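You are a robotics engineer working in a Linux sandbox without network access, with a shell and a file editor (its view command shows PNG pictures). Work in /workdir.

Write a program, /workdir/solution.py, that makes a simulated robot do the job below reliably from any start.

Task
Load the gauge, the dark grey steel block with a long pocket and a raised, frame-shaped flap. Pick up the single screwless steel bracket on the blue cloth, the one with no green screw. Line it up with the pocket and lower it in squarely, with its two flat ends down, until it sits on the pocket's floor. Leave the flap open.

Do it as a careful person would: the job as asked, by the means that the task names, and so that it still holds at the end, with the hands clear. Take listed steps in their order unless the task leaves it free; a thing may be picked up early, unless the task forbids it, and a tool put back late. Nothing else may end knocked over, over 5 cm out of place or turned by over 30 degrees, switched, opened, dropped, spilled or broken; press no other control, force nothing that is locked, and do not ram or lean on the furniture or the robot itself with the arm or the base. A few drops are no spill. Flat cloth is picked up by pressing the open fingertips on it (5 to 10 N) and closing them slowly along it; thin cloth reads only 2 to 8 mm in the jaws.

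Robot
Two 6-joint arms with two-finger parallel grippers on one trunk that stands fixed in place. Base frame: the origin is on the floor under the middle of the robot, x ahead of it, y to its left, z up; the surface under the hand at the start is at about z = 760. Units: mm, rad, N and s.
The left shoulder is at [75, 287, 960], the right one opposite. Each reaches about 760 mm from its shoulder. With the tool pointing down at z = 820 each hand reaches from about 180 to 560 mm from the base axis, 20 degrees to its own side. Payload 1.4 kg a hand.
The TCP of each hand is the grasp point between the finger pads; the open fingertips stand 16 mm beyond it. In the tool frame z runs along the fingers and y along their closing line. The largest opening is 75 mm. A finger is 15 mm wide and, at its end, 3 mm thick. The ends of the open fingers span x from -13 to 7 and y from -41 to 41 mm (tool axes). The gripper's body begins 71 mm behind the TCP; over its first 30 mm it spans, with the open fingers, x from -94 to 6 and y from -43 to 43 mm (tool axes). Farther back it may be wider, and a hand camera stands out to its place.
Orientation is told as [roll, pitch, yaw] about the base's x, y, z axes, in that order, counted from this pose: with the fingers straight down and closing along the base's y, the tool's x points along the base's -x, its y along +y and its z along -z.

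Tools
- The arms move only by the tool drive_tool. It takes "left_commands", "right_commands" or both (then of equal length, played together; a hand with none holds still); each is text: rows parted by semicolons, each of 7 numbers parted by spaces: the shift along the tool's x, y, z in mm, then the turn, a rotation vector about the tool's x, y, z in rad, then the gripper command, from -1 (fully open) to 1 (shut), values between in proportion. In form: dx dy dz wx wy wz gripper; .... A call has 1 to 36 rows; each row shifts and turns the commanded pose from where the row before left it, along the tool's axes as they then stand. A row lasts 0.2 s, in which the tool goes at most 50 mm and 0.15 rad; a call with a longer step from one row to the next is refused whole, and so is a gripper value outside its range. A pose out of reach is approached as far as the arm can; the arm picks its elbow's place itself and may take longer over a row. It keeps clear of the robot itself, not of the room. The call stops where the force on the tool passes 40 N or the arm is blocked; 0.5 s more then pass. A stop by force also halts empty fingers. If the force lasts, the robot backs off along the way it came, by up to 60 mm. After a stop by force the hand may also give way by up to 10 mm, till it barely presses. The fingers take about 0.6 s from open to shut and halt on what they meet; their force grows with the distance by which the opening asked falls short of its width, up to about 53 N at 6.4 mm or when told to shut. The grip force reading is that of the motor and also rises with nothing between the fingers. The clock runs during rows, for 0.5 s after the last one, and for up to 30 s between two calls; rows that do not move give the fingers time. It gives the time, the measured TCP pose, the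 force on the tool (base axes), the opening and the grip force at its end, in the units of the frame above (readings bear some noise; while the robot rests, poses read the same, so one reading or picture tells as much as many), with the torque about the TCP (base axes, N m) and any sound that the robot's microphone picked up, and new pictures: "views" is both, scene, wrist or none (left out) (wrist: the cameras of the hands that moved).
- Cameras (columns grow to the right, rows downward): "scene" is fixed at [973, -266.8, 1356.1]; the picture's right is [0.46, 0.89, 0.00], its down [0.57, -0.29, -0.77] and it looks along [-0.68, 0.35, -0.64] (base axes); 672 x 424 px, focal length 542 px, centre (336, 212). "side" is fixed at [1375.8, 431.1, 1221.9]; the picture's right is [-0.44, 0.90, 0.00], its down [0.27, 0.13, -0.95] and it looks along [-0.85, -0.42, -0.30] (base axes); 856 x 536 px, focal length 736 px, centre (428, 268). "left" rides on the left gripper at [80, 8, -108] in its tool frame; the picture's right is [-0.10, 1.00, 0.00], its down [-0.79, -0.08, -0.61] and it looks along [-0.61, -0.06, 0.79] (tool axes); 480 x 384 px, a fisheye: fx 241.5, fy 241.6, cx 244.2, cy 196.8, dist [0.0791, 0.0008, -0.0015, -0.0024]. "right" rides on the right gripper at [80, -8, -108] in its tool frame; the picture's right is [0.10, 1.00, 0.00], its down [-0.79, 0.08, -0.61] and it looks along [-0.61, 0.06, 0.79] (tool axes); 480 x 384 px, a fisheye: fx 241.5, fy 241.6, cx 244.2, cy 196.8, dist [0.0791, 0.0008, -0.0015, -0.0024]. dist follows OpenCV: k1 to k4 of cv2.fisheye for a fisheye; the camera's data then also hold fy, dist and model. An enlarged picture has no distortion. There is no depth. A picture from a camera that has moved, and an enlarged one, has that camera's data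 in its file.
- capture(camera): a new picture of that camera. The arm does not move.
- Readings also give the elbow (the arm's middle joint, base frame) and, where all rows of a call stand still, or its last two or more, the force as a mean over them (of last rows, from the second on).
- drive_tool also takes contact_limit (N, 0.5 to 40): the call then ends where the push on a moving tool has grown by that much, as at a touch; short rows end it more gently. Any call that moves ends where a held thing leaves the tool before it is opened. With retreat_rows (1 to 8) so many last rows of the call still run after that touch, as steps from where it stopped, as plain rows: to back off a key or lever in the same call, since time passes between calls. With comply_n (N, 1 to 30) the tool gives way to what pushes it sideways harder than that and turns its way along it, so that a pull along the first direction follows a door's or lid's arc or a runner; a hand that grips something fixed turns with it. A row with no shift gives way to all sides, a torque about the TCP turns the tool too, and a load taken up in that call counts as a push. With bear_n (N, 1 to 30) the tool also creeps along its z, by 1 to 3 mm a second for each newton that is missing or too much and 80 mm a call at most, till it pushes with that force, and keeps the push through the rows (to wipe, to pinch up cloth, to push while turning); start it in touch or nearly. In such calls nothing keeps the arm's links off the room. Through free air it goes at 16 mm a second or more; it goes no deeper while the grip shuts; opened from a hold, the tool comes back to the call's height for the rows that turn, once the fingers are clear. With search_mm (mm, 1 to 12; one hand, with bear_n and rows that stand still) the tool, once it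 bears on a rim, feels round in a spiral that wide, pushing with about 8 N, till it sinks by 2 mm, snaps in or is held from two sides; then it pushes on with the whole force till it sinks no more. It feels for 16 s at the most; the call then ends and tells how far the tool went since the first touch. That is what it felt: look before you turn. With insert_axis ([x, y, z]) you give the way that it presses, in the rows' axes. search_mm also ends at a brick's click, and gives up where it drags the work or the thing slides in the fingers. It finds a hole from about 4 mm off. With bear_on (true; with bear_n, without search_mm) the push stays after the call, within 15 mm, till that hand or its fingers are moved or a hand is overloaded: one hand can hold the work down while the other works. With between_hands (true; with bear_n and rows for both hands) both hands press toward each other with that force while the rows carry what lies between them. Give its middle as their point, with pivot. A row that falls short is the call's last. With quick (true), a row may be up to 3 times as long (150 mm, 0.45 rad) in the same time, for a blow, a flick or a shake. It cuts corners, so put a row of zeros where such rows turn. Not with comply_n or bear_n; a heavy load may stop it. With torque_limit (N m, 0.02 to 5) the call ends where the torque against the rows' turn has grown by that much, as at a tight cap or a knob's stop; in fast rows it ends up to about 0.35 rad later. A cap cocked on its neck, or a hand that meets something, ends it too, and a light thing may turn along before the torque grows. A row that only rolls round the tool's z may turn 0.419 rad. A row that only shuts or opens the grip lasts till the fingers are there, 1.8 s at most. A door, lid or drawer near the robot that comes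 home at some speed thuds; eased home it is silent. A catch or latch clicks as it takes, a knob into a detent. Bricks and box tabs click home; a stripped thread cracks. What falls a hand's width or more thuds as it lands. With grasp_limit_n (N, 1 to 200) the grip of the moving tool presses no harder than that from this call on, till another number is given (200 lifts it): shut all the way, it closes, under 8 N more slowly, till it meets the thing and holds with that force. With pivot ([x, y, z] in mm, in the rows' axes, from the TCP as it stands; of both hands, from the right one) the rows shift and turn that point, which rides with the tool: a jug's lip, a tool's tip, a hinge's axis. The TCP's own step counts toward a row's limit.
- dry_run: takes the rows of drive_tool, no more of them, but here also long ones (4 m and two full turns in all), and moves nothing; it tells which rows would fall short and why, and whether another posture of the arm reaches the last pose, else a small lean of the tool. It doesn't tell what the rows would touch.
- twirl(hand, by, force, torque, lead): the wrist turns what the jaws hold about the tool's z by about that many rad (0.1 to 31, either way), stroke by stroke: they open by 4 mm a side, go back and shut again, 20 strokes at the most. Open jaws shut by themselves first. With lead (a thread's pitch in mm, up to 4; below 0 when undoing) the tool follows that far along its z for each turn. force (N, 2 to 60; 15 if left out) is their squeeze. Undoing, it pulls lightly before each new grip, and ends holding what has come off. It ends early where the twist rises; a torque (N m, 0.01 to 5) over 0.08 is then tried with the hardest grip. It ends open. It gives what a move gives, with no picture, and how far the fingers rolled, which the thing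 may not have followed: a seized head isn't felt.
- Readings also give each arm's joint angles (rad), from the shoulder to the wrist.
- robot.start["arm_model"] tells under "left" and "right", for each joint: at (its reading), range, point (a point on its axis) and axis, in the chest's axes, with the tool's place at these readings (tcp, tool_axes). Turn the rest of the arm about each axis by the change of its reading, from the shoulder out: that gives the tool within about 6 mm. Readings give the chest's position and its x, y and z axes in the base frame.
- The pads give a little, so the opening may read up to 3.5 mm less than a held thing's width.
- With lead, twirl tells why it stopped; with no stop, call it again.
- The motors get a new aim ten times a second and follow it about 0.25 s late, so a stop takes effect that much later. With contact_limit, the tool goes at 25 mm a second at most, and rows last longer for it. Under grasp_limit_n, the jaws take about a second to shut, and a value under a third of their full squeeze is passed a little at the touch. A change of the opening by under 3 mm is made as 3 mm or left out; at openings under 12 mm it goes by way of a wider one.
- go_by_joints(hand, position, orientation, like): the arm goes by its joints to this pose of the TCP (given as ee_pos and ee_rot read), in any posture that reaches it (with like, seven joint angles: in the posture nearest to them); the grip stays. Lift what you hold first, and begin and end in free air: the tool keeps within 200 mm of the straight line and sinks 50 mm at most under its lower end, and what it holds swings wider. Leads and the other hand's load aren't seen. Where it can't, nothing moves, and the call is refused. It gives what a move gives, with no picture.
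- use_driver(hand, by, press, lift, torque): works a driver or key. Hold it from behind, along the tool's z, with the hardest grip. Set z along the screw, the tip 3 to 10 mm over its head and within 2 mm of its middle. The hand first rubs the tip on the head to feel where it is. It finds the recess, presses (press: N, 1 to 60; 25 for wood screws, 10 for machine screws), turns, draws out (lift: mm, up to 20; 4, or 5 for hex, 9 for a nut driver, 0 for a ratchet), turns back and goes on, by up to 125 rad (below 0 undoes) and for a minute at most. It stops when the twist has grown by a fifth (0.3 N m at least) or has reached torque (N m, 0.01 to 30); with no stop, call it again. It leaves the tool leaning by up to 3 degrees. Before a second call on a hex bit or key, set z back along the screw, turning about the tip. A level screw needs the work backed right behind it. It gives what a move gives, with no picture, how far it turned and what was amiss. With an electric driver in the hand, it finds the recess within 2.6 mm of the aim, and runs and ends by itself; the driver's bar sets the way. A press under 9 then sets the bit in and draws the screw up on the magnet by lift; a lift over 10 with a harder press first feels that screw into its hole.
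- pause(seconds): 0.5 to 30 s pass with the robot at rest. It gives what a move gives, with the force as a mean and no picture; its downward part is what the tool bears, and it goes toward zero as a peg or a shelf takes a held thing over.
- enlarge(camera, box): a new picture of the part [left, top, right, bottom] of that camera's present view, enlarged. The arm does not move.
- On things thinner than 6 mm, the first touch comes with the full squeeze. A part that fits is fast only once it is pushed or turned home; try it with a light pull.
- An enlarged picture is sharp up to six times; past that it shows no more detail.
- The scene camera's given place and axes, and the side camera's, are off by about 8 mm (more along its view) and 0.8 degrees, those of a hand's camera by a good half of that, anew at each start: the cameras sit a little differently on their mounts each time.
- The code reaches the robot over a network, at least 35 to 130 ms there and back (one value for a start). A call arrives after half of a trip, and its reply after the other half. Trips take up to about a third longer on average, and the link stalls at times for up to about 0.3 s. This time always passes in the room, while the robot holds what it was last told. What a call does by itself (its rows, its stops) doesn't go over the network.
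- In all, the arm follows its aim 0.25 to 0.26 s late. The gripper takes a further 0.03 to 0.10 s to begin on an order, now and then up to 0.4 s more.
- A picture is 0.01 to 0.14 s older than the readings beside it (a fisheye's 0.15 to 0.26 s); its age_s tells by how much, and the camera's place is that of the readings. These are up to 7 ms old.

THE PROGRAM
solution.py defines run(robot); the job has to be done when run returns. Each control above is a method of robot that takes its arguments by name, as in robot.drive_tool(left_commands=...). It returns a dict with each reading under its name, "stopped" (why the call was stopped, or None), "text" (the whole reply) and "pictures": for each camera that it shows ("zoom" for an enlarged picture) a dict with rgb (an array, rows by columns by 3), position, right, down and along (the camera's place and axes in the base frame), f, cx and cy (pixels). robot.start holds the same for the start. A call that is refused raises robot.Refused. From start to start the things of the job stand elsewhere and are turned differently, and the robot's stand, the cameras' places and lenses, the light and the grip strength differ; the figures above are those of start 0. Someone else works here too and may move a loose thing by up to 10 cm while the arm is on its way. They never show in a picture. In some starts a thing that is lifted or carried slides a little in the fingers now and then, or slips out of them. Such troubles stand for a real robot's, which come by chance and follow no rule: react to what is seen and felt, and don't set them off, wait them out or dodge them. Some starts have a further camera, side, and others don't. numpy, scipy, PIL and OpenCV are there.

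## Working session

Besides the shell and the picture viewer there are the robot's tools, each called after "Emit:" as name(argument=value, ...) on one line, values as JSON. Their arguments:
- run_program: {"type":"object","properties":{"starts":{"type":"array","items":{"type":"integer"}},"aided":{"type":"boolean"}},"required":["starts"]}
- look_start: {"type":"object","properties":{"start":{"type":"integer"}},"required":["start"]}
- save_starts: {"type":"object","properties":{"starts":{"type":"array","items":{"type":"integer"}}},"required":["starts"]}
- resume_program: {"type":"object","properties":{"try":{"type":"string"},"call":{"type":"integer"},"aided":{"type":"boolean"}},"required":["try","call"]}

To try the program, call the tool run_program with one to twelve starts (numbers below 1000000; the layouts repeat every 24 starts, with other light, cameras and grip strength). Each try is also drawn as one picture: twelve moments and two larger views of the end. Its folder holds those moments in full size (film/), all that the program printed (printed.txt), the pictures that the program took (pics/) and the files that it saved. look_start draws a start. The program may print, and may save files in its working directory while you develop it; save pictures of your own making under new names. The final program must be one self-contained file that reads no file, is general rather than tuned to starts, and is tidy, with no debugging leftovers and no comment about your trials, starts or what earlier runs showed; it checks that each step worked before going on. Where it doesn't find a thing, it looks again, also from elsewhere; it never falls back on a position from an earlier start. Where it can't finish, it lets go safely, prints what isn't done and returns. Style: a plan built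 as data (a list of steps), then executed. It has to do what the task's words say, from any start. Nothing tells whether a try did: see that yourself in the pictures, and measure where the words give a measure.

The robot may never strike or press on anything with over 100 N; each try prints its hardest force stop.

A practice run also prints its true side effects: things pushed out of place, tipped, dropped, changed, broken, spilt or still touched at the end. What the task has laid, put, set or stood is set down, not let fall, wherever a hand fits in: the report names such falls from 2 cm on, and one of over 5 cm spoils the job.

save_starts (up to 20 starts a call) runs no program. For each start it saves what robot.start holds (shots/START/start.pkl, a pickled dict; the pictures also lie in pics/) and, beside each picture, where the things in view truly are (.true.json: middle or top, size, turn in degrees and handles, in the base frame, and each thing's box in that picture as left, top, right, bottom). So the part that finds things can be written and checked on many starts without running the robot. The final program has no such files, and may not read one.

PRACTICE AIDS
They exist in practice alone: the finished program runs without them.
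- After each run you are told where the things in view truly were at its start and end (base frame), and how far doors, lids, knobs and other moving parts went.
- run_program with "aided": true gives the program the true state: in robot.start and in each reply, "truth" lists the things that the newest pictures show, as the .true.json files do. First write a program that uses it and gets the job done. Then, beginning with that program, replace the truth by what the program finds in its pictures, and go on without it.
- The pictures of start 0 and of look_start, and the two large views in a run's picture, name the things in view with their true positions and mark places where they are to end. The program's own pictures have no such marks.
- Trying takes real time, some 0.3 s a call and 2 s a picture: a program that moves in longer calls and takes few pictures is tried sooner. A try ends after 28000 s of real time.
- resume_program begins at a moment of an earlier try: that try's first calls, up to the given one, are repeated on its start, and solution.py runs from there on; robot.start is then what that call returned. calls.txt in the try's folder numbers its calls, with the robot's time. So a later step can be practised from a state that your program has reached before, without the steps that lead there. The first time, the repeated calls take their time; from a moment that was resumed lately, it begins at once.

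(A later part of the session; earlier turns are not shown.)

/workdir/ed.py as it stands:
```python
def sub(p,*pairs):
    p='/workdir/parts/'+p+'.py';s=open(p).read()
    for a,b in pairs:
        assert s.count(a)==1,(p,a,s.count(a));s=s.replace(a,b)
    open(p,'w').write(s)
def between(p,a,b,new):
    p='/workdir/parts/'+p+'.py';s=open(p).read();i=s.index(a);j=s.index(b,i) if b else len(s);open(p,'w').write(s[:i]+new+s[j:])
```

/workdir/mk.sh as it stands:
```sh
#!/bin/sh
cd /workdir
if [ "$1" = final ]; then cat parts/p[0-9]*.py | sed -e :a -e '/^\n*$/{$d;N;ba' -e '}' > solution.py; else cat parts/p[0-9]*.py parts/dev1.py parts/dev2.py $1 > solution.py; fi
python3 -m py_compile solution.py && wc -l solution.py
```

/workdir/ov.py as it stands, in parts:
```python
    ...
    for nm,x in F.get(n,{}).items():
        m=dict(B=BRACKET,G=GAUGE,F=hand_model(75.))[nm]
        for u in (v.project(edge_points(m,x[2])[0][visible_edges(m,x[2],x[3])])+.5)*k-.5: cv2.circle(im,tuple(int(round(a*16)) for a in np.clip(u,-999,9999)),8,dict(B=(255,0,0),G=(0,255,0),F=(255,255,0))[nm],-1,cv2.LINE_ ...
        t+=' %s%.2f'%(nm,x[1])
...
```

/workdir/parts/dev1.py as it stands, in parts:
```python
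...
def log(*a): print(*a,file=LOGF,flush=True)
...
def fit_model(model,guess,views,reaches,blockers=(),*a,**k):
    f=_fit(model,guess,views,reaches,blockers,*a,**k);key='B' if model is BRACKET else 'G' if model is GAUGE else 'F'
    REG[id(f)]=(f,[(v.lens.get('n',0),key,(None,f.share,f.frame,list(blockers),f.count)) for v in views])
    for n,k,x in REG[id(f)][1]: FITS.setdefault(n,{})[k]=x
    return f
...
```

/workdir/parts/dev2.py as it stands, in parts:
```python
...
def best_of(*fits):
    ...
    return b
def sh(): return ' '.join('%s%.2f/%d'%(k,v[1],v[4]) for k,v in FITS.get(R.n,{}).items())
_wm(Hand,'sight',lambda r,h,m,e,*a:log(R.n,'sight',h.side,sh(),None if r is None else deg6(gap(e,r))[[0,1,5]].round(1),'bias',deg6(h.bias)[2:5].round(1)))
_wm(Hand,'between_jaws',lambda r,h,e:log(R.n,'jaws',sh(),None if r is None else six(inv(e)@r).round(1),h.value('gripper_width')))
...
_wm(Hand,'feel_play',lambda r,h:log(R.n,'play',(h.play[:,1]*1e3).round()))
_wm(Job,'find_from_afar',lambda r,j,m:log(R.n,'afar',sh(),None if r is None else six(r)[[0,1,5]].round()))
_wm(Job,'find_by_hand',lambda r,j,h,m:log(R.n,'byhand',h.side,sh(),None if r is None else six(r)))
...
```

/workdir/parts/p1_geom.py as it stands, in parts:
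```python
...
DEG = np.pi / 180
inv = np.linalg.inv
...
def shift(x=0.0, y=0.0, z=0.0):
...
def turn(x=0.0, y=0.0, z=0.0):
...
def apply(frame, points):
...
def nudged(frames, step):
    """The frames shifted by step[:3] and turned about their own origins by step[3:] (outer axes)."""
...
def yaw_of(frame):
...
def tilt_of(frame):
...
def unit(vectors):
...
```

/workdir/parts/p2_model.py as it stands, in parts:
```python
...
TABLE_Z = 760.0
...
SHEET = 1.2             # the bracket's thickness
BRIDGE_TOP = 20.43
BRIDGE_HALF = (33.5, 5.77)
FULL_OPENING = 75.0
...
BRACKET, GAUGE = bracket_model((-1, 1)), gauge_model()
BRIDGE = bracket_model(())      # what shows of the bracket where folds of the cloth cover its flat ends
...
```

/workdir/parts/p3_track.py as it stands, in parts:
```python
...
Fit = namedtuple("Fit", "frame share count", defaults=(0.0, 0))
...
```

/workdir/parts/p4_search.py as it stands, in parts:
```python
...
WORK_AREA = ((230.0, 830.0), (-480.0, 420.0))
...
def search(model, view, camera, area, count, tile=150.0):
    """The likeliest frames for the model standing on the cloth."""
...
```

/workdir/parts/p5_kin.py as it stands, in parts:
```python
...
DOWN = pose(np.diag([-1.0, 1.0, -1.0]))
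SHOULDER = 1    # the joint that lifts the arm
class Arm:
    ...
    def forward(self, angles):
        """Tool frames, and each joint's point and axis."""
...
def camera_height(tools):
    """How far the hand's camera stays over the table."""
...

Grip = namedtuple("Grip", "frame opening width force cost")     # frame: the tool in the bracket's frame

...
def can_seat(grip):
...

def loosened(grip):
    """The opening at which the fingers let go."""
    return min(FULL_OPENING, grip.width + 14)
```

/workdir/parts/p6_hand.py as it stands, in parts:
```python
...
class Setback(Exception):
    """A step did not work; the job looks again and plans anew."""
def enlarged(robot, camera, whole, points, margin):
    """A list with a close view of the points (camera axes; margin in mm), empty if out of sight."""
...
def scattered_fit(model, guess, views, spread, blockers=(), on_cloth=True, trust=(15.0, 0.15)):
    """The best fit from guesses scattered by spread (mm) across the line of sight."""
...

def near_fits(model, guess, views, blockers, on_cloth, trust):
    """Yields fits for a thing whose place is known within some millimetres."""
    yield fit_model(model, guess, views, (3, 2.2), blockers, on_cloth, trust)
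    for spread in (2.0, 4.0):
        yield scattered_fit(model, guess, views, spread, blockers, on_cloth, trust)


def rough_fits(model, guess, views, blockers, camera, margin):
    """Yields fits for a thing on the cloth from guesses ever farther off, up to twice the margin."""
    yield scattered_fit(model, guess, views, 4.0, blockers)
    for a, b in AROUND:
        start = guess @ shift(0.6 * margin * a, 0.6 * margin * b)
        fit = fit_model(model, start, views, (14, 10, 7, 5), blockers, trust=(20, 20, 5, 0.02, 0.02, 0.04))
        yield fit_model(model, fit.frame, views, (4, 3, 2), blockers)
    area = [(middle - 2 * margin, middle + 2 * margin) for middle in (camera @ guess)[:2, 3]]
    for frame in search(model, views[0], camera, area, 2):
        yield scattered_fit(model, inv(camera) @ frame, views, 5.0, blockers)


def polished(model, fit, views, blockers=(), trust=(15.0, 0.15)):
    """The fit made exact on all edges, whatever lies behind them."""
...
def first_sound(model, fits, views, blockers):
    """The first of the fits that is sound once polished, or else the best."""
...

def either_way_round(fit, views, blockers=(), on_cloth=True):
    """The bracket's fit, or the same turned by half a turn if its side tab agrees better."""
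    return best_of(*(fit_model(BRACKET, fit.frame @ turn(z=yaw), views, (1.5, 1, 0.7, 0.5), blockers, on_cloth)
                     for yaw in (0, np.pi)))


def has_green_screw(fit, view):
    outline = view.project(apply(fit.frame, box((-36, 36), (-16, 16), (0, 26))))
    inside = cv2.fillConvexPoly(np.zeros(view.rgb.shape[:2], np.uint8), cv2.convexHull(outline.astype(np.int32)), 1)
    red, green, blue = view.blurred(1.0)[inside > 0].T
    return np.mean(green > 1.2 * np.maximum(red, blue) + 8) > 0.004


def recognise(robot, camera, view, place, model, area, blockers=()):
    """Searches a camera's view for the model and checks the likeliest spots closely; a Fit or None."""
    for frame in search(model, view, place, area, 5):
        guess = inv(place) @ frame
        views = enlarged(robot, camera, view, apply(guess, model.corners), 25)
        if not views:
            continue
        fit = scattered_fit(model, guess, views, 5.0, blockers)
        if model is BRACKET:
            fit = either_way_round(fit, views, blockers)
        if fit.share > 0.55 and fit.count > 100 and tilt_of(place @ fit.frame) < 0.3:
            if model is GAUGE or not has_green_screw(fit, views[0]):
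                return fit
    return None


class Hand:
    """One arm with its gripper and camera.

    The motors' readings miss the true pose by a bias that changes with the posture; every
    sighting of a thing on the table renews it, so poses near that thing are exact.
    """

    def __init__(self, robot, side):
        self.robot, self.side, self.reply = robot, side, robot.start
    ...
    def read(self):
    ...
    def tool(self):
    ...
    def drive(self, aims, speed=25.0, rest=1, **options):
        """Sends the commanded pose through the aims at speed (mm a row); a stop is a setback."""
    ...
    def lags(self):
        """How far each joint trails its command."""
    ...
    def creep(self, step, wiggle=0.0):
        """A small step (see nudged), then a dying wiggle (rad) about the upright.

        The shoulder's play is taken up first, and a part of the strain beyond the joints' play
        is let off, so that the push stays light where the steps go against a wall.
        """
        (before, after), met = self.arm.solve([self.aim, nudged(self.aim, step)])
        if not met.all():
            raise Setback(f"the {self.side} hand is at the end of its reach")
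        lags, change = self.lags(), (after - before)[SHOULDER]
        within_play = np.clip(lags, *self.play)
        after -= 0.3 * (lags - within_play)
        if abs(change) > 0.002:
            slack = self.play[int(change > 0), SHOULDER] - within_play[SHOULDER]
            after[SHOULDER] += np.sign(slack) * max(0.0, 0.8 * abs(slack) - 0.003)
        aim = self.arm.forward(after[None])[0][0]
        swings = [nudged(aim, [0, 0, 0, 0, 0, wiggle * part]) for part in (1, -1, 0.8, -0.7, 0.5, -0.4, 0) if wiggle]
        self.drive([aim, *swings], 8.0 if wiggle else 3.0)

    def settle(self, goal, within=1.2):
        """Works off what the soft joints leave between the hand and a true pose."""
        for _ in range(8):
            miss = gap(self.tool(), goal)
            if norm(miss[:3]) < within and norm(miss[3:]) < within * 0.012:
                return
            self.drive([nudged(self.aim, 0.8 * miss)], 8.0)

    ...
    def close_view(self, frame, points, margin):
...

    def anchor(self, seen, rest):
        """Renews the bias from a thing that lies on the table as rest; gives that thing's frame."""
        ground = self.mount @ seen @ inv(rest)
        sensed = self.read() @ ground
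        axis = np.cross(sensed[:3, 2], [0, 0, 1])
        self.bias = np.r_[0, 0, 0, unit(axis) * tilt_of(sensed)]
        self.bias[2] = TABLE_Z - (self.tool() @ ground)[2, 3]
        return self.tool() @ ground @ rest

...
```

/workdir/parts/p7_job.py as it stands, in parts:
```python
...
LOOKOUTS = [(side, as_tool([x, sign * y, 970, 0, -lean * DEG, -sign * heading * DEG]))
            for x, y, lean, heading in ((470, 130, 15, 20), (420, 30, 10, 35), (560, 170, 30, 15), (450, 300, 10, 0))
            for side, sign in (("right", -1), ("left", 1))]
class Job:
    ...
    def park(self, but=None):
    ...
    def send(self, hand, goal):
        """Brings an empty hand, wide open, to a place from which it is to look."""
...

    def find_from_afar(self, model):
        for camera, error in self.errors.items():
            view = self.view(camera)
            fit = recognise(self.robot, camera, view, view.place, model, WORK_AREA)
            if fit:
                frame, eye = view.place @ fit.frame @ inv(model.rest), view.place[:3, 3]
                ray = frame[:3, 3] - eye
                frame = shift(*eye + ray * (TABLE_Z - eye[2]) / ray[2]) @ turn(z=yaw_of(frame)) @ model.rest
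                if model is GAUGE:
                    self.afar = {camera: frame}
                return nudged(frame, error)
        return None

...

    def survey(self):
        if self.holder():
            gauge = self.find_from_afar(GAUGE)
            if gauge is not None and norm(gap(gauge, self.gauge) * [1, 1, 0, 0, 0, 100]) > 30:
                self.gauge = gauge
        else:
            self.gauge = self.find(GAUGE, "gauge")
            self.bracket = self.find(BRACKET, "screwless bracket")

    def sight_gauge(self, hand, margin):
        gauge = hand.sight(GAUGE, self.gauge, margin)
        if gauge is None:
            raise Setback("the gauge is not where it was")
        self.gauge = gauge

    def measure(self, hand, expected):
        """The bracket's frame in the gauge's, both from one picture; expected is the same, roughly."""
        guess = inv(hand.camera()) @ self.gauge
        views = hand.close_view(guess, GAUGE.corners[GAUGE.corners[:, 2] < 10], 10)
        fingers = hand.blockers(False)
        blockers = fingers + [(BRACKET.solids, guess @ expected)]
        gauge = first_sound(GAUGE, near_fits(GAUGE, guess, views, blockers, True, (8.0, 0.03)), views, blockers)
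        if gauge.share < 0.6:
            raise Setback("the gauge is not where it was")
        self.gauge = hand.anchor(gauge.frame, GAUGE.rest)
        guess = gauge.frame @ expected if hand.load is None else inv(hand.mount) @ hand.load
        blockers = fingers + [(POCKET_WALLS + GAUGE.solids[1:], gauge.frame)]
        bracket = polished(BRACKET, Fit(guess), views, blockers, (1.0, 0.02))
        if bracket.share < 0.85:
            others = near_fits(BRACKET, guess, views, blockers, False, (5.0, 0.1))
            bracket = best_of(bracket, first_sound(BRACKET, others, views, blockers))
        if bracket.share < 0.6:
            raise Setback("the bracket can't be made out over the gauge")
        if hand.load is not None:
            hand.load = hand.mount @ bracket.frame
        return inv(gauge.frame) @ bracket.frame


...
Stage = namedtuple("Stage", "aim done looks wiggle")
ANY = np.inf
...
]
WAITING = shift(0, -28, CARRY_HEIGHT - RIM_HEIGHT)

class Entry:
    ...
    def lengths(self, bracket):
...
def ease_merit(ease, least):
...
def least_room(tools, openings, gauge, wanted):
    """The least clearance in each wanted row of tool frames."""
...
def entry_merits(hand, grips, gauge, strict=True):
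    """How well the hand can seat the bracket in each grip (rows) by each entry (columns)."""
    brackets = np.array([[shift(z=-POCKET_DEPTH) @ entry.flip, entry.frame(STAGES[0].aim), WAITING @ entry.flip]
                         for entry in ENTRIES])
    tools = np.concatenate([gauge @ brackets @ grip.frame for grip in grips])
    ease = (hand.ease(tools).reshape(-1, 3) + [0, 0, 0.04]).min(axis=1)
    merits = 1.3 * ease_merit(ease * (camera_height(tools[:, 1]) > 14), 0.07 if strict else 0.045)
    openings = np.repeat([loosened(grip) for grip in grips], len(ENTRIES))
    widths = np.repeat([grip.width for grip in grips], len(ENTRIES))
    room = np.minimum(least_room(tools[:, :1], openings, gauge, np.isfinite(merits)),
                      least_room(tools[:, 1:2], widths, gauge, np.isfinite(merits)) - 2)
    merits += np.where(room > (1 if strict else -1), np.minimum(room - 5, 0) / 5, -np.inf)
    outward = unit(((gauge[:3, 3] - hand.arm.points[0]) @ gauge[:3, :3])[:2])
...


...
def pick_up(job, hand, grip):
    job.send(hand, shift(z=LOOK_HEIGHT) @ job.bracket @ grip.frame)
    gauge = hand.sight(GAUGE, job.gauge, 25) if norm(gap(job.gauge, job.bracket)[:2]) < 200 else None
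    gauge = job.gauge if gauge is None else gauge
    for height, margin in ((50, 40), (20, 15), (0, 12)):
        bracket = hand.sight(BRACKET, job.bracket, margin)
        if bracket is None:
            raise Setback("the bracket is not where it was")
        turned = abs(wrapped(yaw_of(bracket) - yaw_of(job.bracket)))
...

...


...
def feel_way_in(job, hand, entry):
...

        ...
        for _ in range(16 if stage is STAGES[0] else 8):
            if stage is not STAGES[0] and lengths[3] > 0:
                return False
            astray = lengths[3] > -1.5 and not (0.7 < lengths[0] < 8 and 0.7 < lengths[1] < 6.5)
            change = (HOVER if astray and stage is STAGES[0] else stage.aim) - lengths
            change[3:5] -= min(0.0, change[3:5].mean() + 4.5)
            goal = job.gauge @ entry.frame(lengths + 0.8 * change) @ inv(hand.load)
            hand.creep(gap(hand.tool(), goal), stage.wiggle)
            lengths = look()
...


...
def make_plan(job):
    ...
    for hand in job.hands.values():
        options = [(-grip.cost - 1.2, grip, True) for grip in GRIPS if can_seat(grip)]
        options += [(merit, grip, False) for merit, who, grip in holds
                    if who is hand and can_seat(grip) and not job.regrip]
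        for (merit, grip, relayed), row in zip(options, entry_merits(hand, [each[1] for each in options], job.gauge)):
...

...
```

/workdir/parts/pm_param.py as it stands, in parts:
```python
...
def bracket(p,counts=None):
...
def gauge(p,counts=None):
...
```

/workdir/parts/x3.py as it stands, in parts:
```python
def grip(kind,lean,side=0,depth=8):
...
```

```bash
cd /workdir && python3 - <<'E'
from ed import *
between('p5_kin','Grip = namedtuple','def loosened','''# frame is the tool's in the bracket's; seats tells whether the grip is steady enough for the pocket.
Grip = namedtuple("Grip", "frame opening width force cost seats")


def all_grips():
    """Across the bridge beside its tab, or lengthwise by the legs; leaning gives the arm more reach."""
    grips = []
    for yaw, lean in product((0, np.pi), range(0, 49, 4)):
        leaning = DOWN @ turn(y=-lean * DEG)
        for x, side, twist in product((-14, 25), (0, -6, 6, -13, 13), (0, -12, 12)):
            frame = shift(x, 0, BRIDGE_TOP - SHEET / 2) @ turn(z=yaw + twist * DEG) @ turn(side * DEG) @ leaning
            cost = abs(lean - 12) / 70 + (side / 11) ** 2 + abs(twist) / 15 + 0.8 * (x > 0)
            grips.append(Grip(frame @ shift(z=-8.5), 32.0, 2 * BRIDGE_HALF[1], 15 if abs(side) > 8 else 200, cost,
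                              x < 0 and abs(side) < 8 and twist == 0))
        frame = turn(z=yaw + np.pi / 2) @ leaning
        tips = apply(frame, [[6, 0, 16], [-5.5, 0, 16]])
        frame = shift(*-tips.mean(axis=0)[:2], 6 - tips[:, 2].min()) @ frame
        grips.append(Grip(frame, FULL_OPENING, 2 * BRIDGE_HALF[0], 200, 0.3 + abs(lean - 12) / 120, True))
    return grips


GRIPS = all_grips()


''')
sub('p7_job',('if can_seat(grip)]','if grip.seats]'),('and can_seat(grip) and','and grip.seats and'),
('''    merits = 1.3 * ease_merit(ease * (camera_height(tools[:, 1]) > 14), 0.07 if strict else 0.045)
''','''    height = np.minimum(camera_height(tools[:, 0]), camera_height(tools[:, 1]))
    sees = (height > 14) & ((inv(gauge) @ tools[:, 0] @ hand.mount)[:, 1, 3] < 30)      # not from behind the flap
    merits = 1.3 * ease_merit(ease * sees, 0.06 if strict else 0.04) + np.minimum(height - 60, 0) / 35
'''),
('''room = np.minimum(least_room(tools[:, :1], openings, gauge, np.isfinite(merits)),
                      least_room(tools[:, 1:2], widths, gauge, np.isfinite(merits)) - 2)''','''room = np.minimum(least_room(tools[:, :1], openings, gauge, np.isfinite(merits)),
                      least_room(tools[:, 1:2], widths, gauge, np.isfinite(merits)) - 1)'''))
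between('p7_job','HOVER = ','WAITING = ','''HOVER = np.array((4.0, 2.7, 2.7, 3.5, 8.0, 3.6))
STAGES = [
    Stage((3.5, 2.3, 2.3, -4.0, 0.5, 3.6), (ANY, ANY, ANY, -2.0, ANY, ANY), 1, 0.0),        # first corner in
    Stage((-1.8, 1.5, 1.7, -3.8, 1.0, 3.6), (1.2, ANY, ANY, -1.2, ANY, ANY), 2, 0.0),       # up to the end wall
    Stage((-1.0, 1.2, 1.4, -4.2, -4.2, 3.6), (ANY, ANY, ANY, -1.5, -2.0, ANY), 1, 0.0),     # second corner in
    Stage((0.3, -1.8, -1.8, -5.0, -5.0, 3.4), (ANY, 1.5, 1.5, -2.5, -2.5, ANY), 2, 0.018),  # up to the side wall
    Stage((0.3, -1.0, -1.0, -7.5, -7.5, 2.5), (ANY, ANY, ANY, -4.6, -4.6, ANY), 1, 0.018),  # down to the floor
    Stage((0.3, 0.0, 0.0, -8.0, -8.0, -0.5), (ANY, ANY, ANY, -4.6, -4.6, 0.8), 2, 0.0),     # flat on the floor
]
''')
sub('p7_job',('''            change[3:5] -= min(0.0, change[3:5].mean() + 4.5)
''','''            change[3:5] -= min(0.0, change[3:5].mean() + 4.5)
            change[5] = np.clip(change[5], -1.4, 1.4)
'''),('''            if stage is not STAGES[0] and lengths[3] > 0:
''','''            if stage is not STAGES[0] and (lengths[3] > 0 or lengths[:3].min() < -2.5):
'''))
between('p7_job','        bracket = polished(BRACKET, Fit(guess), views, blockers, (1.0, 0.02))','        if bracket.share < 0.6:','''        bracket = followed(guess, views, blockers)
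''')
sub('p7_job',('near_fits(GAUGE, guess, views, blockers, True, (8.0, 0.03))','near_fits(GAUGE, guess, views, blockers, (8.0, 0.03))'),
('''            self.gauge = self.find(GAUGE, "gauge")
            self.bracket = self.find(BRACKET, "screwless bracket")''','''            self.gauge = self.find("gauge", GAUGE)
            self.bracket = self.find("screwless bracket", BRACKET, BRIDGE)'''),
('''        bracket = hand.sight(BRACKET, job.bracket, margin)
''','''        bracket = hand.sight(job.bracket, margin, BRACKET, BRIDGE)
'''),('hand.sight(GAUGE, job.gauge, 25)','hand.sight(job.gauge, 25, GAUGE)'),('hand.sight(GAUGE, self.gauge, margin)','hand.sight(self.gauge, margin, GAUGE)'))
between('p7_job','    def find_from_afar','    def survey','''    def recognise(self, camera, view, place, models, blockers=()):
        """Searches a camera's view for a thing and checks the likeliest spots closely; its frame there or None."""
        if GAUGE not in models:
            blockers = [*blockers, (GAUGE.solids, inv(place) @ self.gauge)]
        for model in models:
            for frame in search(model, view, place, WORK_AREA, 4):
                guess = inv(place) @ frame
                views = enlarged(self.robot, camera, view, apply(guess, model.corners), 25)
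                rough = scattered_fit(model, guess, views, 5.0, blockers)
                fit = either_way_round(model, rough, views, blockers)
                if rough.share > 0.4 and is_sound(model, fit) and tilt_of(place @ fit.frame) < 0.3:
                    if model is GAUGE or not has_green_screw(fit, views[0]):
                        return fit.frame
        return None

    def find_from_afar(self, *models):
        for camera, error in self.errors.items():
            view = self.view(camera)
            seen = self.recognise(camera, view, view.place, models)
            if seen is not None:
                frame = levelled(view.place, seen, models[0])
                if GAUGE in models:
                    self.afar = {camera: frame}
                return nudged(frame, error)
        return None

    def find_by_hand(self, hand, models):
        seen = self.recognise(hand.side, self.view(hand.side), hand.camera(), models, hand.blockers())
        return None if seen is None else hand.anchor(seen, models[0])

    def looks(self, models):
        """Looks for a thing from ever more places, and yields what each look finds."""
        yield self.find_from_afar(*models)
        for hand in self.hands.values():
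            yield self.find_by_hand(hand, models)
        self.park()
        yield self.find_from_afar(*models)
        for side, lookout in LOOKOUTS:
            self.send(self.hands[side], lookout)
            yield self.find_by_hand(self.hands[side], models)

    def find(self, name, *models):
        for frame in self.looks(models):
            if frame is not None:
                return frame
        raise Setback(f"the {name} is nowhere to be seen")

''')
sub('p7_job',('hand.anchor(gauge.frame, GAUGE.rest)','hand.anchor(gauge.frame, GAUGE)'))
between('p6_hand','def near_fits','def rough_fits','''def near_fits(model, guess, views, blockers, trust):
    """Yields fits for a thing whose place is known within some millimetres."""
    yield fit_model(model, guess, views, (3, 2.2), blockers, model is GAUGE, trust)
    for spread, on_cloth in ((2.0, False), (4.0, True), (4.0, False)):
        yield scattered_fit(model, guess, views, spread, blockers, on_cloth, trust)


''')
between('p6_hand','def either_way_round','def has_green','''def is_sound(model, fit):
    return fit.share > (0.86 if model is BRIDGE else 0.68) and fit.count > 110


def either_way_round(model, fit, views, blockers):
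    """The polished fit; the bracket's is turned by half a turn if its side tab agrees better."""
    yaws = (0,) if model is GAUGE else (0, np.pi)
    return best_of(*(polished(model, Fit(fit.frame @ turn(z=yaw)), views, blockers) for yaw in yaws))


def followed(last, views, blockers):
    """The bracket's fit, left in its last frame unless it plainly has moved."""
    still = fit_model(BRACKET, last, views, (0.5,), blockers, False, (0.01, 0.0002))
    moved = polished(BRACKET, still, views, blockers, (1.0, 0.02))
    if moved.share < 0.85:
        others = near_fits(BRACKET, last, views, blockers, (6.0, 0.15))
        moved = max(moved, first_sound(BRACKET, others, views, blockers), key=lambda fit: fit.share * fit.count)
    return moved if moved.share > still.share + 0.04 and moved.count > 0.9 * still.count else still


def levelled(camera, seen, model):
    """The frame of a thing that stands on the table, from the direction in which it is seen."""
    frame, eye = camera @ seen, camera[:3, 3]
    middle = 0.0 if model is GAUGE else BRIDGE_TOP
    ray = apply(frame, (0, 0, middle)) - eye
    x, y, _ = eye + ray * (TABLE_Z + model.rest[2, 3] + middle - eye[2]) / ray[2]
    return shift(x, y, TABLE_Z) @ turn(z=yaw_of(frame)) @ model.rest


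''')
between('p6_hand','def recognise','class Hand','')
between('p6_hand','    def anchor','','''    def anchor(self, seen, model):
        """Renews the bias from a thing that stands on the table; gives that thing's frame."""
        ground = self.mount @ seen @ inv(model.rest)
        sensed = self.read() @ ground
        axis = np.cross(sensed[:3, 2], [0, 0, 1])
        self.bias = np.r_[0, 0, 0, unit(axis) * tilt_of(sensed)]
        self.bias[2] = TABLE_Z - (self.tool() @ ground)[2, 3]
        return self.tool() @ ground @ model.rest

    def sight(self, expected, margin, *models):
        """The frame of a thing on the cloth within margin (mm) of where it is expected, or None."""
        camera, blockers = self.camera(), self.blockers()
        guess, corners = inv(camera) @ expected, models[0].corners
        views = self.close_view(guess, corners[corners[:, 2] < 50], margin)
        for model in models if views else ():
            fit = first_sound(model, rough_fits(model, guess, views, blockers, camera, margin), views, blockers)
            fit = either_way_round(model, fit, views, blockers)
            if is_sound(model, fit) and tilt_of(camera @ fit.frame) < 0.2:
                return levelled(camera, fit.frame, model) if model is BRIDGE else self.anchor(fit.frame, model)
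        return None

    def between_jaws(self, expected):
        """The bracket's frame in the tool frame if it is seen near the expected one, else None."""
        guess, blockers = inv(self.mount) @ expected, self.blockers(False)
        views = self.close_view(guess, BRACKET.corners, 12)
        for model, least in ((BRACKET, 0.72), (BRIDGE, 0.86)):
            fit = first_sound(model, near_fits(model, guess, views, blockers, (8.0, 0.2)), views, blockers)
            if fit.share > least and fit.count > 60:
                return self.mount @ fit.frame
        return None


''')
between('p6_hand','        lags, change = self.lags()','    def settle','''        lags, change = self.lags(), (after - before)[SHOULDER]
        within_play = np.clip(lags, *self.play)
        trim = 0.3 * (within_play - lags)
        if abs(change) > 0.002:
            slack = self.play[int(change > 0), SHOULDER] - within_play[SHOULDER]
            trim[SHOULDER] += np.sign(slack) * max(0.0, 0.8 * abs(slack) - 0.003)
        aims = self.arm.forward(np.array([before, after]) + trim)[0]
        swings = [nudged(aims[1], [0, 0, 0, 0, 0, wiggle * part]) for part in (1, -1, 0.7, -0.5, 0) if wiggle]
        self.drive([*aims, *swings], 2.5)

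''')
sub('dev1',("'B' if model is BRACKET else","'B' if model is BRACKET else 'R' if model is BRIDGE else"))
sub('dev2',("lambda r,h,m,e,*a:","lambda r,h,e,*a:"),("lambda r,j,m:log(R.n,'afar'","lambda r,j,*m:log(R.n,'afar'"),
("def sh():","""_fol=followed
def followed(*a): return best_of(_fol(*a))
def sh():"""))
E
sed -i 's/dict(B=BRACKET,/dict(R=BRIDGE,B=BRACKET,/; s/dict(B=(255,0,0),/dict(R=(255,0,255),B=(255,0,0),/' ov.py; python3 t11.py; ./mk.sh
```

```text
0 2s look 0.21 n13 | l w12 -20,0,-48,0 e0.24 n18 | l 430,40,20 n10 | r w12 -18,-7,-28,3 e0.47 n9 | r -1,-1 e0.33 0.34 room 4 n9
1 1s look 0.36 n17 | r w67 0,0,-48,-90 e0.48 n14 | r 1,1 e0.23 0.46 room 10 n14
2 1s look 0.15 n10 | l w67 0,0,-48,90 e0.37 n24 | l 390,-40,-60 n11 | r w12 -17,-6,-20,2 e0.27 n11 | r -1,-1 e0.29 0.29 room 4 n12
3 2s look 0.16 n10 | l w67 0,0,-48,90 e0.53 n13 | l 430,-40,-160 n8 | r w12 -12,6,-12,179 e0.36 n12 | r 1,-1 e0.30 0.31 room 4 n34
4 1s look 0.11 n15 | l w12 -19,-7,-32,4 e0.65 n9 | l 1,1 e0.11 0.10 room 3 n11
5 1s look 0.12 n12 | l w12 -12,0,-12,180 e0.47 n11 | l 1,1 e0.29 0.26 room 2 n23
6 2s look 0.23 n11 | l w67 0,0,0,-90 e0.36 n13 | l 350,120,-20 n38 TOP | r w12 -16,6,-12,-1 e0.23 n12 | r 1,1 e0.31 0.38 room 4 n28
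7 1s look 0.24 n15 | l w12 -17,7,-24,-3 e0.54 n14 | l 1,1 e0.33 0.38 room 4 n16
8 1s look 0.39 n11 | r w12 -17,6,-20,-2 e0.38 n14 | r 1,-1 e0.55 0.55 room 4 n36
9 2s look 0.13 n11 | l w12 -8,0,-48,180 e0.24 n19 | l 390,0,140 n16 | r w12 -16,0,-12,0 e0.33 n35 | r -1,-1 e0.29 0.27 room 2 n36
10 1s look 0.22 n7 | r w12 -14,-6,0,0 e0.21 n24 | r -1,-1 e0.39 0.40 room 4 n24
11 2s look 0.36 n17 | l w12 -8,0,-48,180 e0.18 n18 | l 430,0,120 n13 | r w12 -16,-6,-16,2 e0.39 n10 | r -1,1 e0.29 0.52 room 4 n10
12 1s look 0.40 n13 | r w67 0,0,-36,90 e0.31 n22 | r 1,1 e0.41 0.54 room 11 n25
13 1s look 0.62 n5 | r w12 -16,-6,-16,2 e0.34 n11 | r -1,-1 e0.80 0.80 room 4 n11
14 2s look 0.09 n17 | l w12 31,9,-48,173 e0.10 n18 | l 390,0,-140 n18 | r w67 0,0,-44,90 e0.15 n13 | r -1,-1 e0.18 0.19 room 10 n14
15 1s look 0.43 n29 | l w67 0,0,-36,-90 e0.86 n11 | l 1,1 e0.34 0.56 room 11 n11
16 1s look 0.91 n7 | r w12 -18,7,-28,-3 e0.35 n20 | r 1,1 e0.77 0.69 room 4 n35
17 1s look 0.74 n10 | r w12 -10,7,-28,177 e0.19 n12 | r 1,-1 e0.82 0.84 room 4 n15
18 1s look 0.24 n13 | l w12 -18,7,-28,-3 e0.75 n12 | l 1,1 e0.29 0.37 room 4 n17
19 1s look 0.32 n28 | l w12 -17,6,-20,-2 e0.76 n15 | l 1,1 e0.33 0.47 room 4 n17
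20 2s look 0.40 n12 | l w12 -20,0,-44,0 e0.34 n16 | l 510,40,-40 n6 | r w67 0,0,-36,90 e0.37 n10 | r 1,1 e0.31 0.53 room 11 n13
21 1s look 0.76 n12 | r w67 0,0,-36,90 e0.18 n13 | r 1,1 e0.70 0.93 room 11 n18
22 1s look 0.88 n10 | r w67 0,0,-36,-90 e0.36 n20 | r 1,1 e0.86 0.68 room 11 n23
23 1s look 0.11 n14 | r w12 -16,-6,-12,1 e0.38 n15 | r -1,-1 e0.34 0.32 room 4 n15
1509 solution.py
```

```bash
cd /workdir && wc -l parts/*.py && cat mk.sh sm.sh lg.sh ed.py && cat parts/p1_geom.py parts/p2_model.py
```

```text
   53 parts/dev0.py
   29 parts/dev1.py
   59 parts/dev2.py
   73 parts/p1_geom.py
  158 parts/p2_model.py
  188 parts/p3_track.py
   62 parts/p4_search.py
  180 parts/p5_kin.py
  291 parts/p6_hand.py
  469 parts/p7_job.py
   83 parts/pm_param.py
   46 parts/x1.py
   58 parts/x2.py
   68 parts/x3.py
   18 parts/x4.py
 1835 total
#!/bin/sh
cd /workdir
if [ "$1" = final ]; then cat parts/p[0-9]*.py | sed -e :a -e '/^\n*$/{$d;N;ba' -e '}' > solution.py; else cat parts/p[0-9]*.py parts/dev1.py parts/dev2.py $1 > solution.py; fi
python3 -m py_compile solution.py && wc -l solution.py
#!/bin/sh
# sm.sh [pattern] : summary of the last batch
b=$(ls /workdir/runs | tail -1 | cut -d_ -f1)
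for d in $(ls -dv /workdir/runs/${b}_*); do echo "== ${d##*start}"; grep -E "${1:-WAY|!!|measure}" $d/log.txt | grep -v '>>' | sed 's/  */ /g; s/\[ /[/g; s/\.0\b//g; s/\. / /g; s/\.\]/]/g; s/ \]/]/g; s/, / /g' | cut -c1-170 | head -${2:-12}; done
#!/bin/sh
# lg.sh start [pattern]
d=$(ls -d /workdir/runs/*_start$1 | tail -1); echo "== $d"; cat $d/printed.txt | tail -8
grep -E "${2:-.}" $d/log.txt | grep -v '>>' | sed 's/  */ /g; s/\[ /[/g; s/\.0\b//g; s/\. / /g; s/\.\]/]/g; s/ \]/]/g; s/, / /g' | head -${3:-60}
def sub(p,*pairs):
    p='/workdir/parts/'+p+'.py';s=open(p).read()
    for a,b in pairs:
        assert s.count(a)==1,(p,a,s.count(a));s=s.replace(a,b)
    open(p,'w').write(s)
def between(p,a,b,new):
    p='/workdir/parts/'+p+'.py';s=open(p).read();i=s.index(a);j=s.index(b,i) if b else len(s);open(p,'w').write(s[:i]+new+s[j:])
from collections import namedtuple
from functools import lru_cache, reduce
from itertools import product

import cv2
import numpy as np
from scipy.spatial import ConvexHull
from scipy.spatial.transform import Rotation

# ----------------------------------------------------------------------------
# Poses (4 x 4 matrices, mm and rad)
# ----------------------------------------------------------------------------

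DEG = np.pi / 180
inv = np.linalg.inv
norm = np.linalg.norm


def pose(rotation=np.eye(3), place=(0, 0, 0)):
    result = np.eye(4)
    result[:3, :3] = rotation
    result[:3, 3] = place
    return result


def shift(x=0.0, y=0.0, z=0.0):
    return pose(place=(x, y, z))


def turn(x=0.0, y=0.0, z=0.0):
    return pose(cv2.Rodrigues(np.array([x, y, z], float))[0])


def rotvec(frame):
    return Rotation.from_matrix(frame[:3, :3]).as_rotvec()


def apply(frame, points):
    return np.asarray(points, float) @ frame[:3, :3].T + frame[:3, 3]


def nudged(frames, step):
    """The frames shifted by step[:3] and turned about their own origins by step[3:] (outer axes)."""
    result = turn(*step[3:]) @ frames
    result[..., :3, 3] = np.asarray(frames)[..., :3, 3] + step[:3]
    return result


def gap(start, goal):
    """The step with which nudged() takes start to goal."""
    return np.r_[goal[:3, 3] - start[:3, 3], rotvec(goal[:3, :3] @ start[:3, :3].T)]


def yaw_of(frame):
    return np.arctan2(frame[1, 0], frame[0, 0])


def tilt_of(frame):
    return np.arccos(np.clip(frame[2, 2], -1, 1))


def wrapped(angle):
    return (angle + np.pi) % (2 * np.pi) - np.pi


def unit(vectors):
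    return vectors / (norm(vectors, axis=-1, keepdims=True) + 1e-12)


def box(xs, ys, zs):
    return np.array([[x, y, z] for x in xs for y in ys for z in zs], float)


# ----------------------------------------------------------------------------
# Shapes of the bracket, the gauge and the hand
# ----------------------------------------------------------------------------

TABLE_Z = 760.0
RIM_HEIGHT = 15.0       # the gauge's top over the cloth
POCKET_DEPTH = 6.0
POCKET_HALF = (53.3, 16.8)
BRACKET_HALF = (53.0, 16.5)
SHEET = 1.2             # the bracket's thickness
BRIDGE_TOP = 20.43
BRIDGE_HALF = (33.5, 5.77)
FULL_OPENING = 75.0
FLAP = shift(0, 27.8, 4.0) @ turn(-10 * DEG)    # the open flap in the gauge's frame

OUTLINE, FACE_EDGE, HOLE, STROKE = range(4)


def solid(corners):
    """The bounding planes of a convex body."""
    return np.unique(ConvexHull(corners).equations.round(6), axis=0)


class Model:
    """Samples on a thing's edges and painted strokes, and convex solids that can hide them."""

    def __init__(self, samples, bodies, height=0.0):
        self.rest = shift(z=height)     # its frame over the cloth when it stands as it should
        table = np.vstack(samples)
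        self.points, self.along, self.outward = table[:, 0:3], table[:, 3:6], table[:, 6:9]
        self.radius, self.slack, self.kind = table[:, 9:].T
        self.family = np.where(self.kind < HOLE, np.abs(self.along).argmax(axis=1), 3)      # by direction
        self.bodies = bodies
        self.corners = np.vstack(bodies)
        self.solids = [solid(body) for body in bodies]


def line(start, end, outward, kind, pitch, radius=0.0, slack=0.05):
    start, end = np.array(start, float), np.array(end, float)
    count = max(1, round(norm(end - start) / pitch))
    parts = (np.arange(count)[:, None] + 0.5) / count
    rest = [*unit(end - start), *outward, radius, slack, kind]
    return np.c_[start + parts * (end - start), np.tile(rest, (count, 1))]


def oval(centre, rx, ry, kind, count, arc=(0, 360)):
    angle = (arc[0] + (np.arange(count) + 0.5) / count * (arc[1] - arc[0])) * DEG
    cos, sin, zero = np.cos(angle), np.sin(angle), np.zeros(count)
    return np.c_[centre + np.c_[rx * cos, ry * sin, zero], unit(np.c_[-rx * sin, ry * cos, zero]),
                 -unit(np.c_[ry * cos, rx * sin, zero]), zero, zero + 0.05, zero + kind]


def block_edges(limits, frame, slack, radius=0.8):
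    """The rounded edges of a block; those that lie on the cloth blend into its shadow."""
    limits = np.sort(np.array(limits, float), axis=1) + [radius, -radius]
    samples = []
    for axis in range(3):
        others = [k for k in range(3) if k != axis]
        for ends in product((0, 1), repeat=2):
            points, outward = np.zeros((2, 3)), np.zeros(3)
            points[:, axis] = limits[axis] + [1, -1]
            points[:, others] = limits[others, ends]
            outward[others] = 2 * np.array(ends) - 1
            points = apply(frame, points)
            pitch = 0.6 if norm(points[1] - points[0]) < 15 else 2.0
            samples.append(line(*points, frame[:3, :3] @ outward, OUTLINE, pitch, radius,
                                0.6 if points[:, 2].max() < -5 else slack))
    return samples


def bracket_model(flat_ends):
    """Origin under the middle, level with the flat ends; x along it, the side tab toward +y."""
    length, width = BRIDGE_HALF
    samples = [line((5, 10.9, 9.32), (11, 10.9, 9.32), (0, 0, -1), OUTLINE, 1.0, 0.7)]
    bodies = [box((1 - length, length - 1), (-width, width), (19.2, 20.2)),
              box((4.1, 11.9), (width, 10), (19.2, 20.2)), box((4.1, 11.9), (10.3, 11.5), (8.9, 19))]
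    for x0, x1, side in ((-31, 31, -1), (-31, 3, 1), (13, 31, 1)):
        samples.append(line((x0, side * width, BRIDGE_TOP), (x1, side * width, BRIDGE_TOP),
                            (0, side, 0), FACE_EDGE, 1.0))
    for end in (-1, 1):
        x, top = 8.02 + end * 4.09, BRIDGE_TOP
        samples.append(line((x, 6.3, top), (x, 9.3, top), (end, 0, 0), FACE_EDGE, 0.4))
        samples.append(line((x - 0.7 * end, 10.9, 10), (x - 0.7 * end, 10.9, 17.5), (end, 0, 0), OUTLINE, 0.8, 0.7))
        samples.append(line((end * 31.48, -4.5, 18.85), (end * 31.48, 4.5, 18.85), (end, 0, 1), OUTLINE, 0.6, 1.58))
        for y in (-5.12, 5.12):
            samples.append(line((end * 32.83, y, 5), (end * 32.83, y, 17), (0, y, 0), OUTLINE, 1.0, 0.7))
        bodies.append(box((end * (length - SHEET), end * length), (-width, width), (1.5, 19)))

    ear = [(35.5, 7.59), (40.56, 7.88), (45.45, 5.17), (46.1, 5.99), (42.33, 9.15), (42.15, 14.29),
           (43.46, 16.04), (45.23, 16.59), (51.07, 16.49), (52.69, 14.91), (53.0, 13.17),
           (52.98, 4.99), (50.79, 2.93), (50.79, 0.0)]
    for end in flat_ends:
        for side in (-1, 1):
            for (x0, y0), (x1, y1) in zip(ear, ear[1:]):
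                samples.append(line((end * x0, side * y0, SHEET), (end * x1, side * y1, SHEET),
                                    (end * (y0 - y1), side * (x1 - x0), 0), FACE_EDGE, 1.1))
            samples.append(oval((end * 47.72, side * 11.59, SHEET), 1.92, 1.92, HOLE, 12))
        samples.append(oval((end * 48.12, 0, SHEET), 0.99, 0.99, HOLE, 6))
        samples.append(oval((end * 41.13, 0, SHEET), 2.03, 3.21, HOLE, 14))
        bodies.append(box((end * length, end * 42.5), (-7.6, 7.6), (0, 0.3)))
        bodies.append(box((end * 42.5, end * 53), (-16.5, 16.5), (0, 0.3)))
    return Model(samples, bodies)


def gauge_model():
    """Origin in the middle of the pocket's mouth; x along it, the flap toward +y."""
    level = np.eye(4)
    blocks = [(((-70, 70), (-40, 32), (-RIM_HEIGHT, 0)), level, 0.05),
              (((-52.7, 52.7), (-3.25, 1.9), (62.8, 78.7)), FLAP, 0.25)]
    extras = [apply(FLAP, box((-62, 62), (-1.8, 1.8), (-1.8, 1.8)))]
    for end in (-1, 1):
        blocks.append((((end * 62, end * 70), (24, 32), (0, 8.5)), level, 0.3))
        blocks.append((((end * 42.6, end * 52.7), (-3.25, 1.9), (0, 63.8)), FLAP, 0.15))
        extras.append(apply(FLAP, box((end * 43, end * 53), (-8.5, 0), (14, 42))))
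    samples = [edge for block in blocks for edge in block_edges(*block)]
    samples.append(line((-60, 27.8, 4), (60, 27.8, 4), (0, 1, 0.3), OUTLINE, 2.5, 2.5, 0.3))

    # The lettering "GO 106.6 x 33.6" on the top face.
    samples.append(oval((-29.36, -28.81, 0), 2.41, 2.74, STROKE, 12, (70, 290)))
    samples.append(oval((-22.58, -28.81, 0), 2.52, 2.77, STROKE, 16))
    samples.append(oval((-7.5, -28.81, 0), 1.68, 2.77, STROKE, 12))
    samples.append(line((-12.01, -30.2, 0), (-12.01, -27, 0), (1, 0, 0), STROKE, 0.6))
    samples += [oval((x, -29.86, 0), 1.5, 1.67, STROKE, 9, (-170, 100)) for x in (-2.7, 4.49, 30.07)]
    samples += [oval((x, -30.19, 0), 1.59, 1.35, STROKE, 6, (-130, 40)) for x in (18.07, 22.93)]
    for dx, dy in product((-0.72, 0.72), (-1, 1)):
        samples.append(line((11.16 + dx, -29.42 + dy, 0), (11.16 + 2 * dx, -29.42 + 2 * dy, 0),
                            (1, 0, 0), STROKE, 0.6))
    bodies = [apply(frame, box(*(np.sort(limits, axis=1) + [0.3, -0.3]))) for limits, frame, _ in blocks]
    return Model(samples, bodies + extras, RIM_HEIGHT)


@lru_cache(maxsize=None)
def hand_model(opening):
    """The fingers' outlines and the gripper's solids in the tool frame."""
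    sections = [(16, -5.5, 3.0), (-9, -28.5, 7.1), (-28, -48, 14.7), (-38, -66, 18.8),
                (-43, -94, 21.0), (-71, -94, 24.5)]       # z, rear x and thickness of a finger
    outlines = [((-6.54, -0.37, 14), (-43.5, 1.69, -25), (0, -1, 0), 2.0),
                ((-4, 0, 16), (4, 0, 16), (0, -1, 0), 0.6),
                ((6.2, 0.5, 15.7), (6.2, 2.2, 15.7), (1, 0, 1), 0.2),
                ((6.12, 3.04, 14), (6.12, 6.77, -7), (0, 1, 0), 1.0),
                ((6.12, 7.44, -11), (6.12, 19.55, -40), (0, 1, 0), 1.0)]
    samples, bodies = [], [box((-94, 6), (-43, 43), (-101, -71))]
    for side in (-1, 1):
        mirror, offset = np.array([1, side, 1]), np.array([0, opening / 2, 0])
        for start, end, outward, pitch in outlines:
            samples.append(line((start + offset) * mirror, (end + offset) * mirror,
                                outward * mirror, OUTLINE, pitch))
        rings = [(box((rear, 6.1), (0, thick), (z,)) + offset) * mirror for z, rear, thick in sections]
        bodies += [np.vstack(pair) for pair in zip(rings, rings[1:])]
    return Model(samples, bodies)


BRACKET, GAUGE = bracket_model((-1, 1)), gauge_model()
BRIDGE = bracket_model(())      # what shows of the bracket where folds of the cloth cover its flat ends
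POCKET_WALLS = [solid(box(xs, ys, (-RIM_HEIGHT, -0.2))) for xs, ys in (
    ((-70, 70), (-40, -18.3)), ((-70, 70), (18.3, 32)), ((-70, -54.8), (-40, 32)), ((54.8, 70), (-40, 32)))]
```

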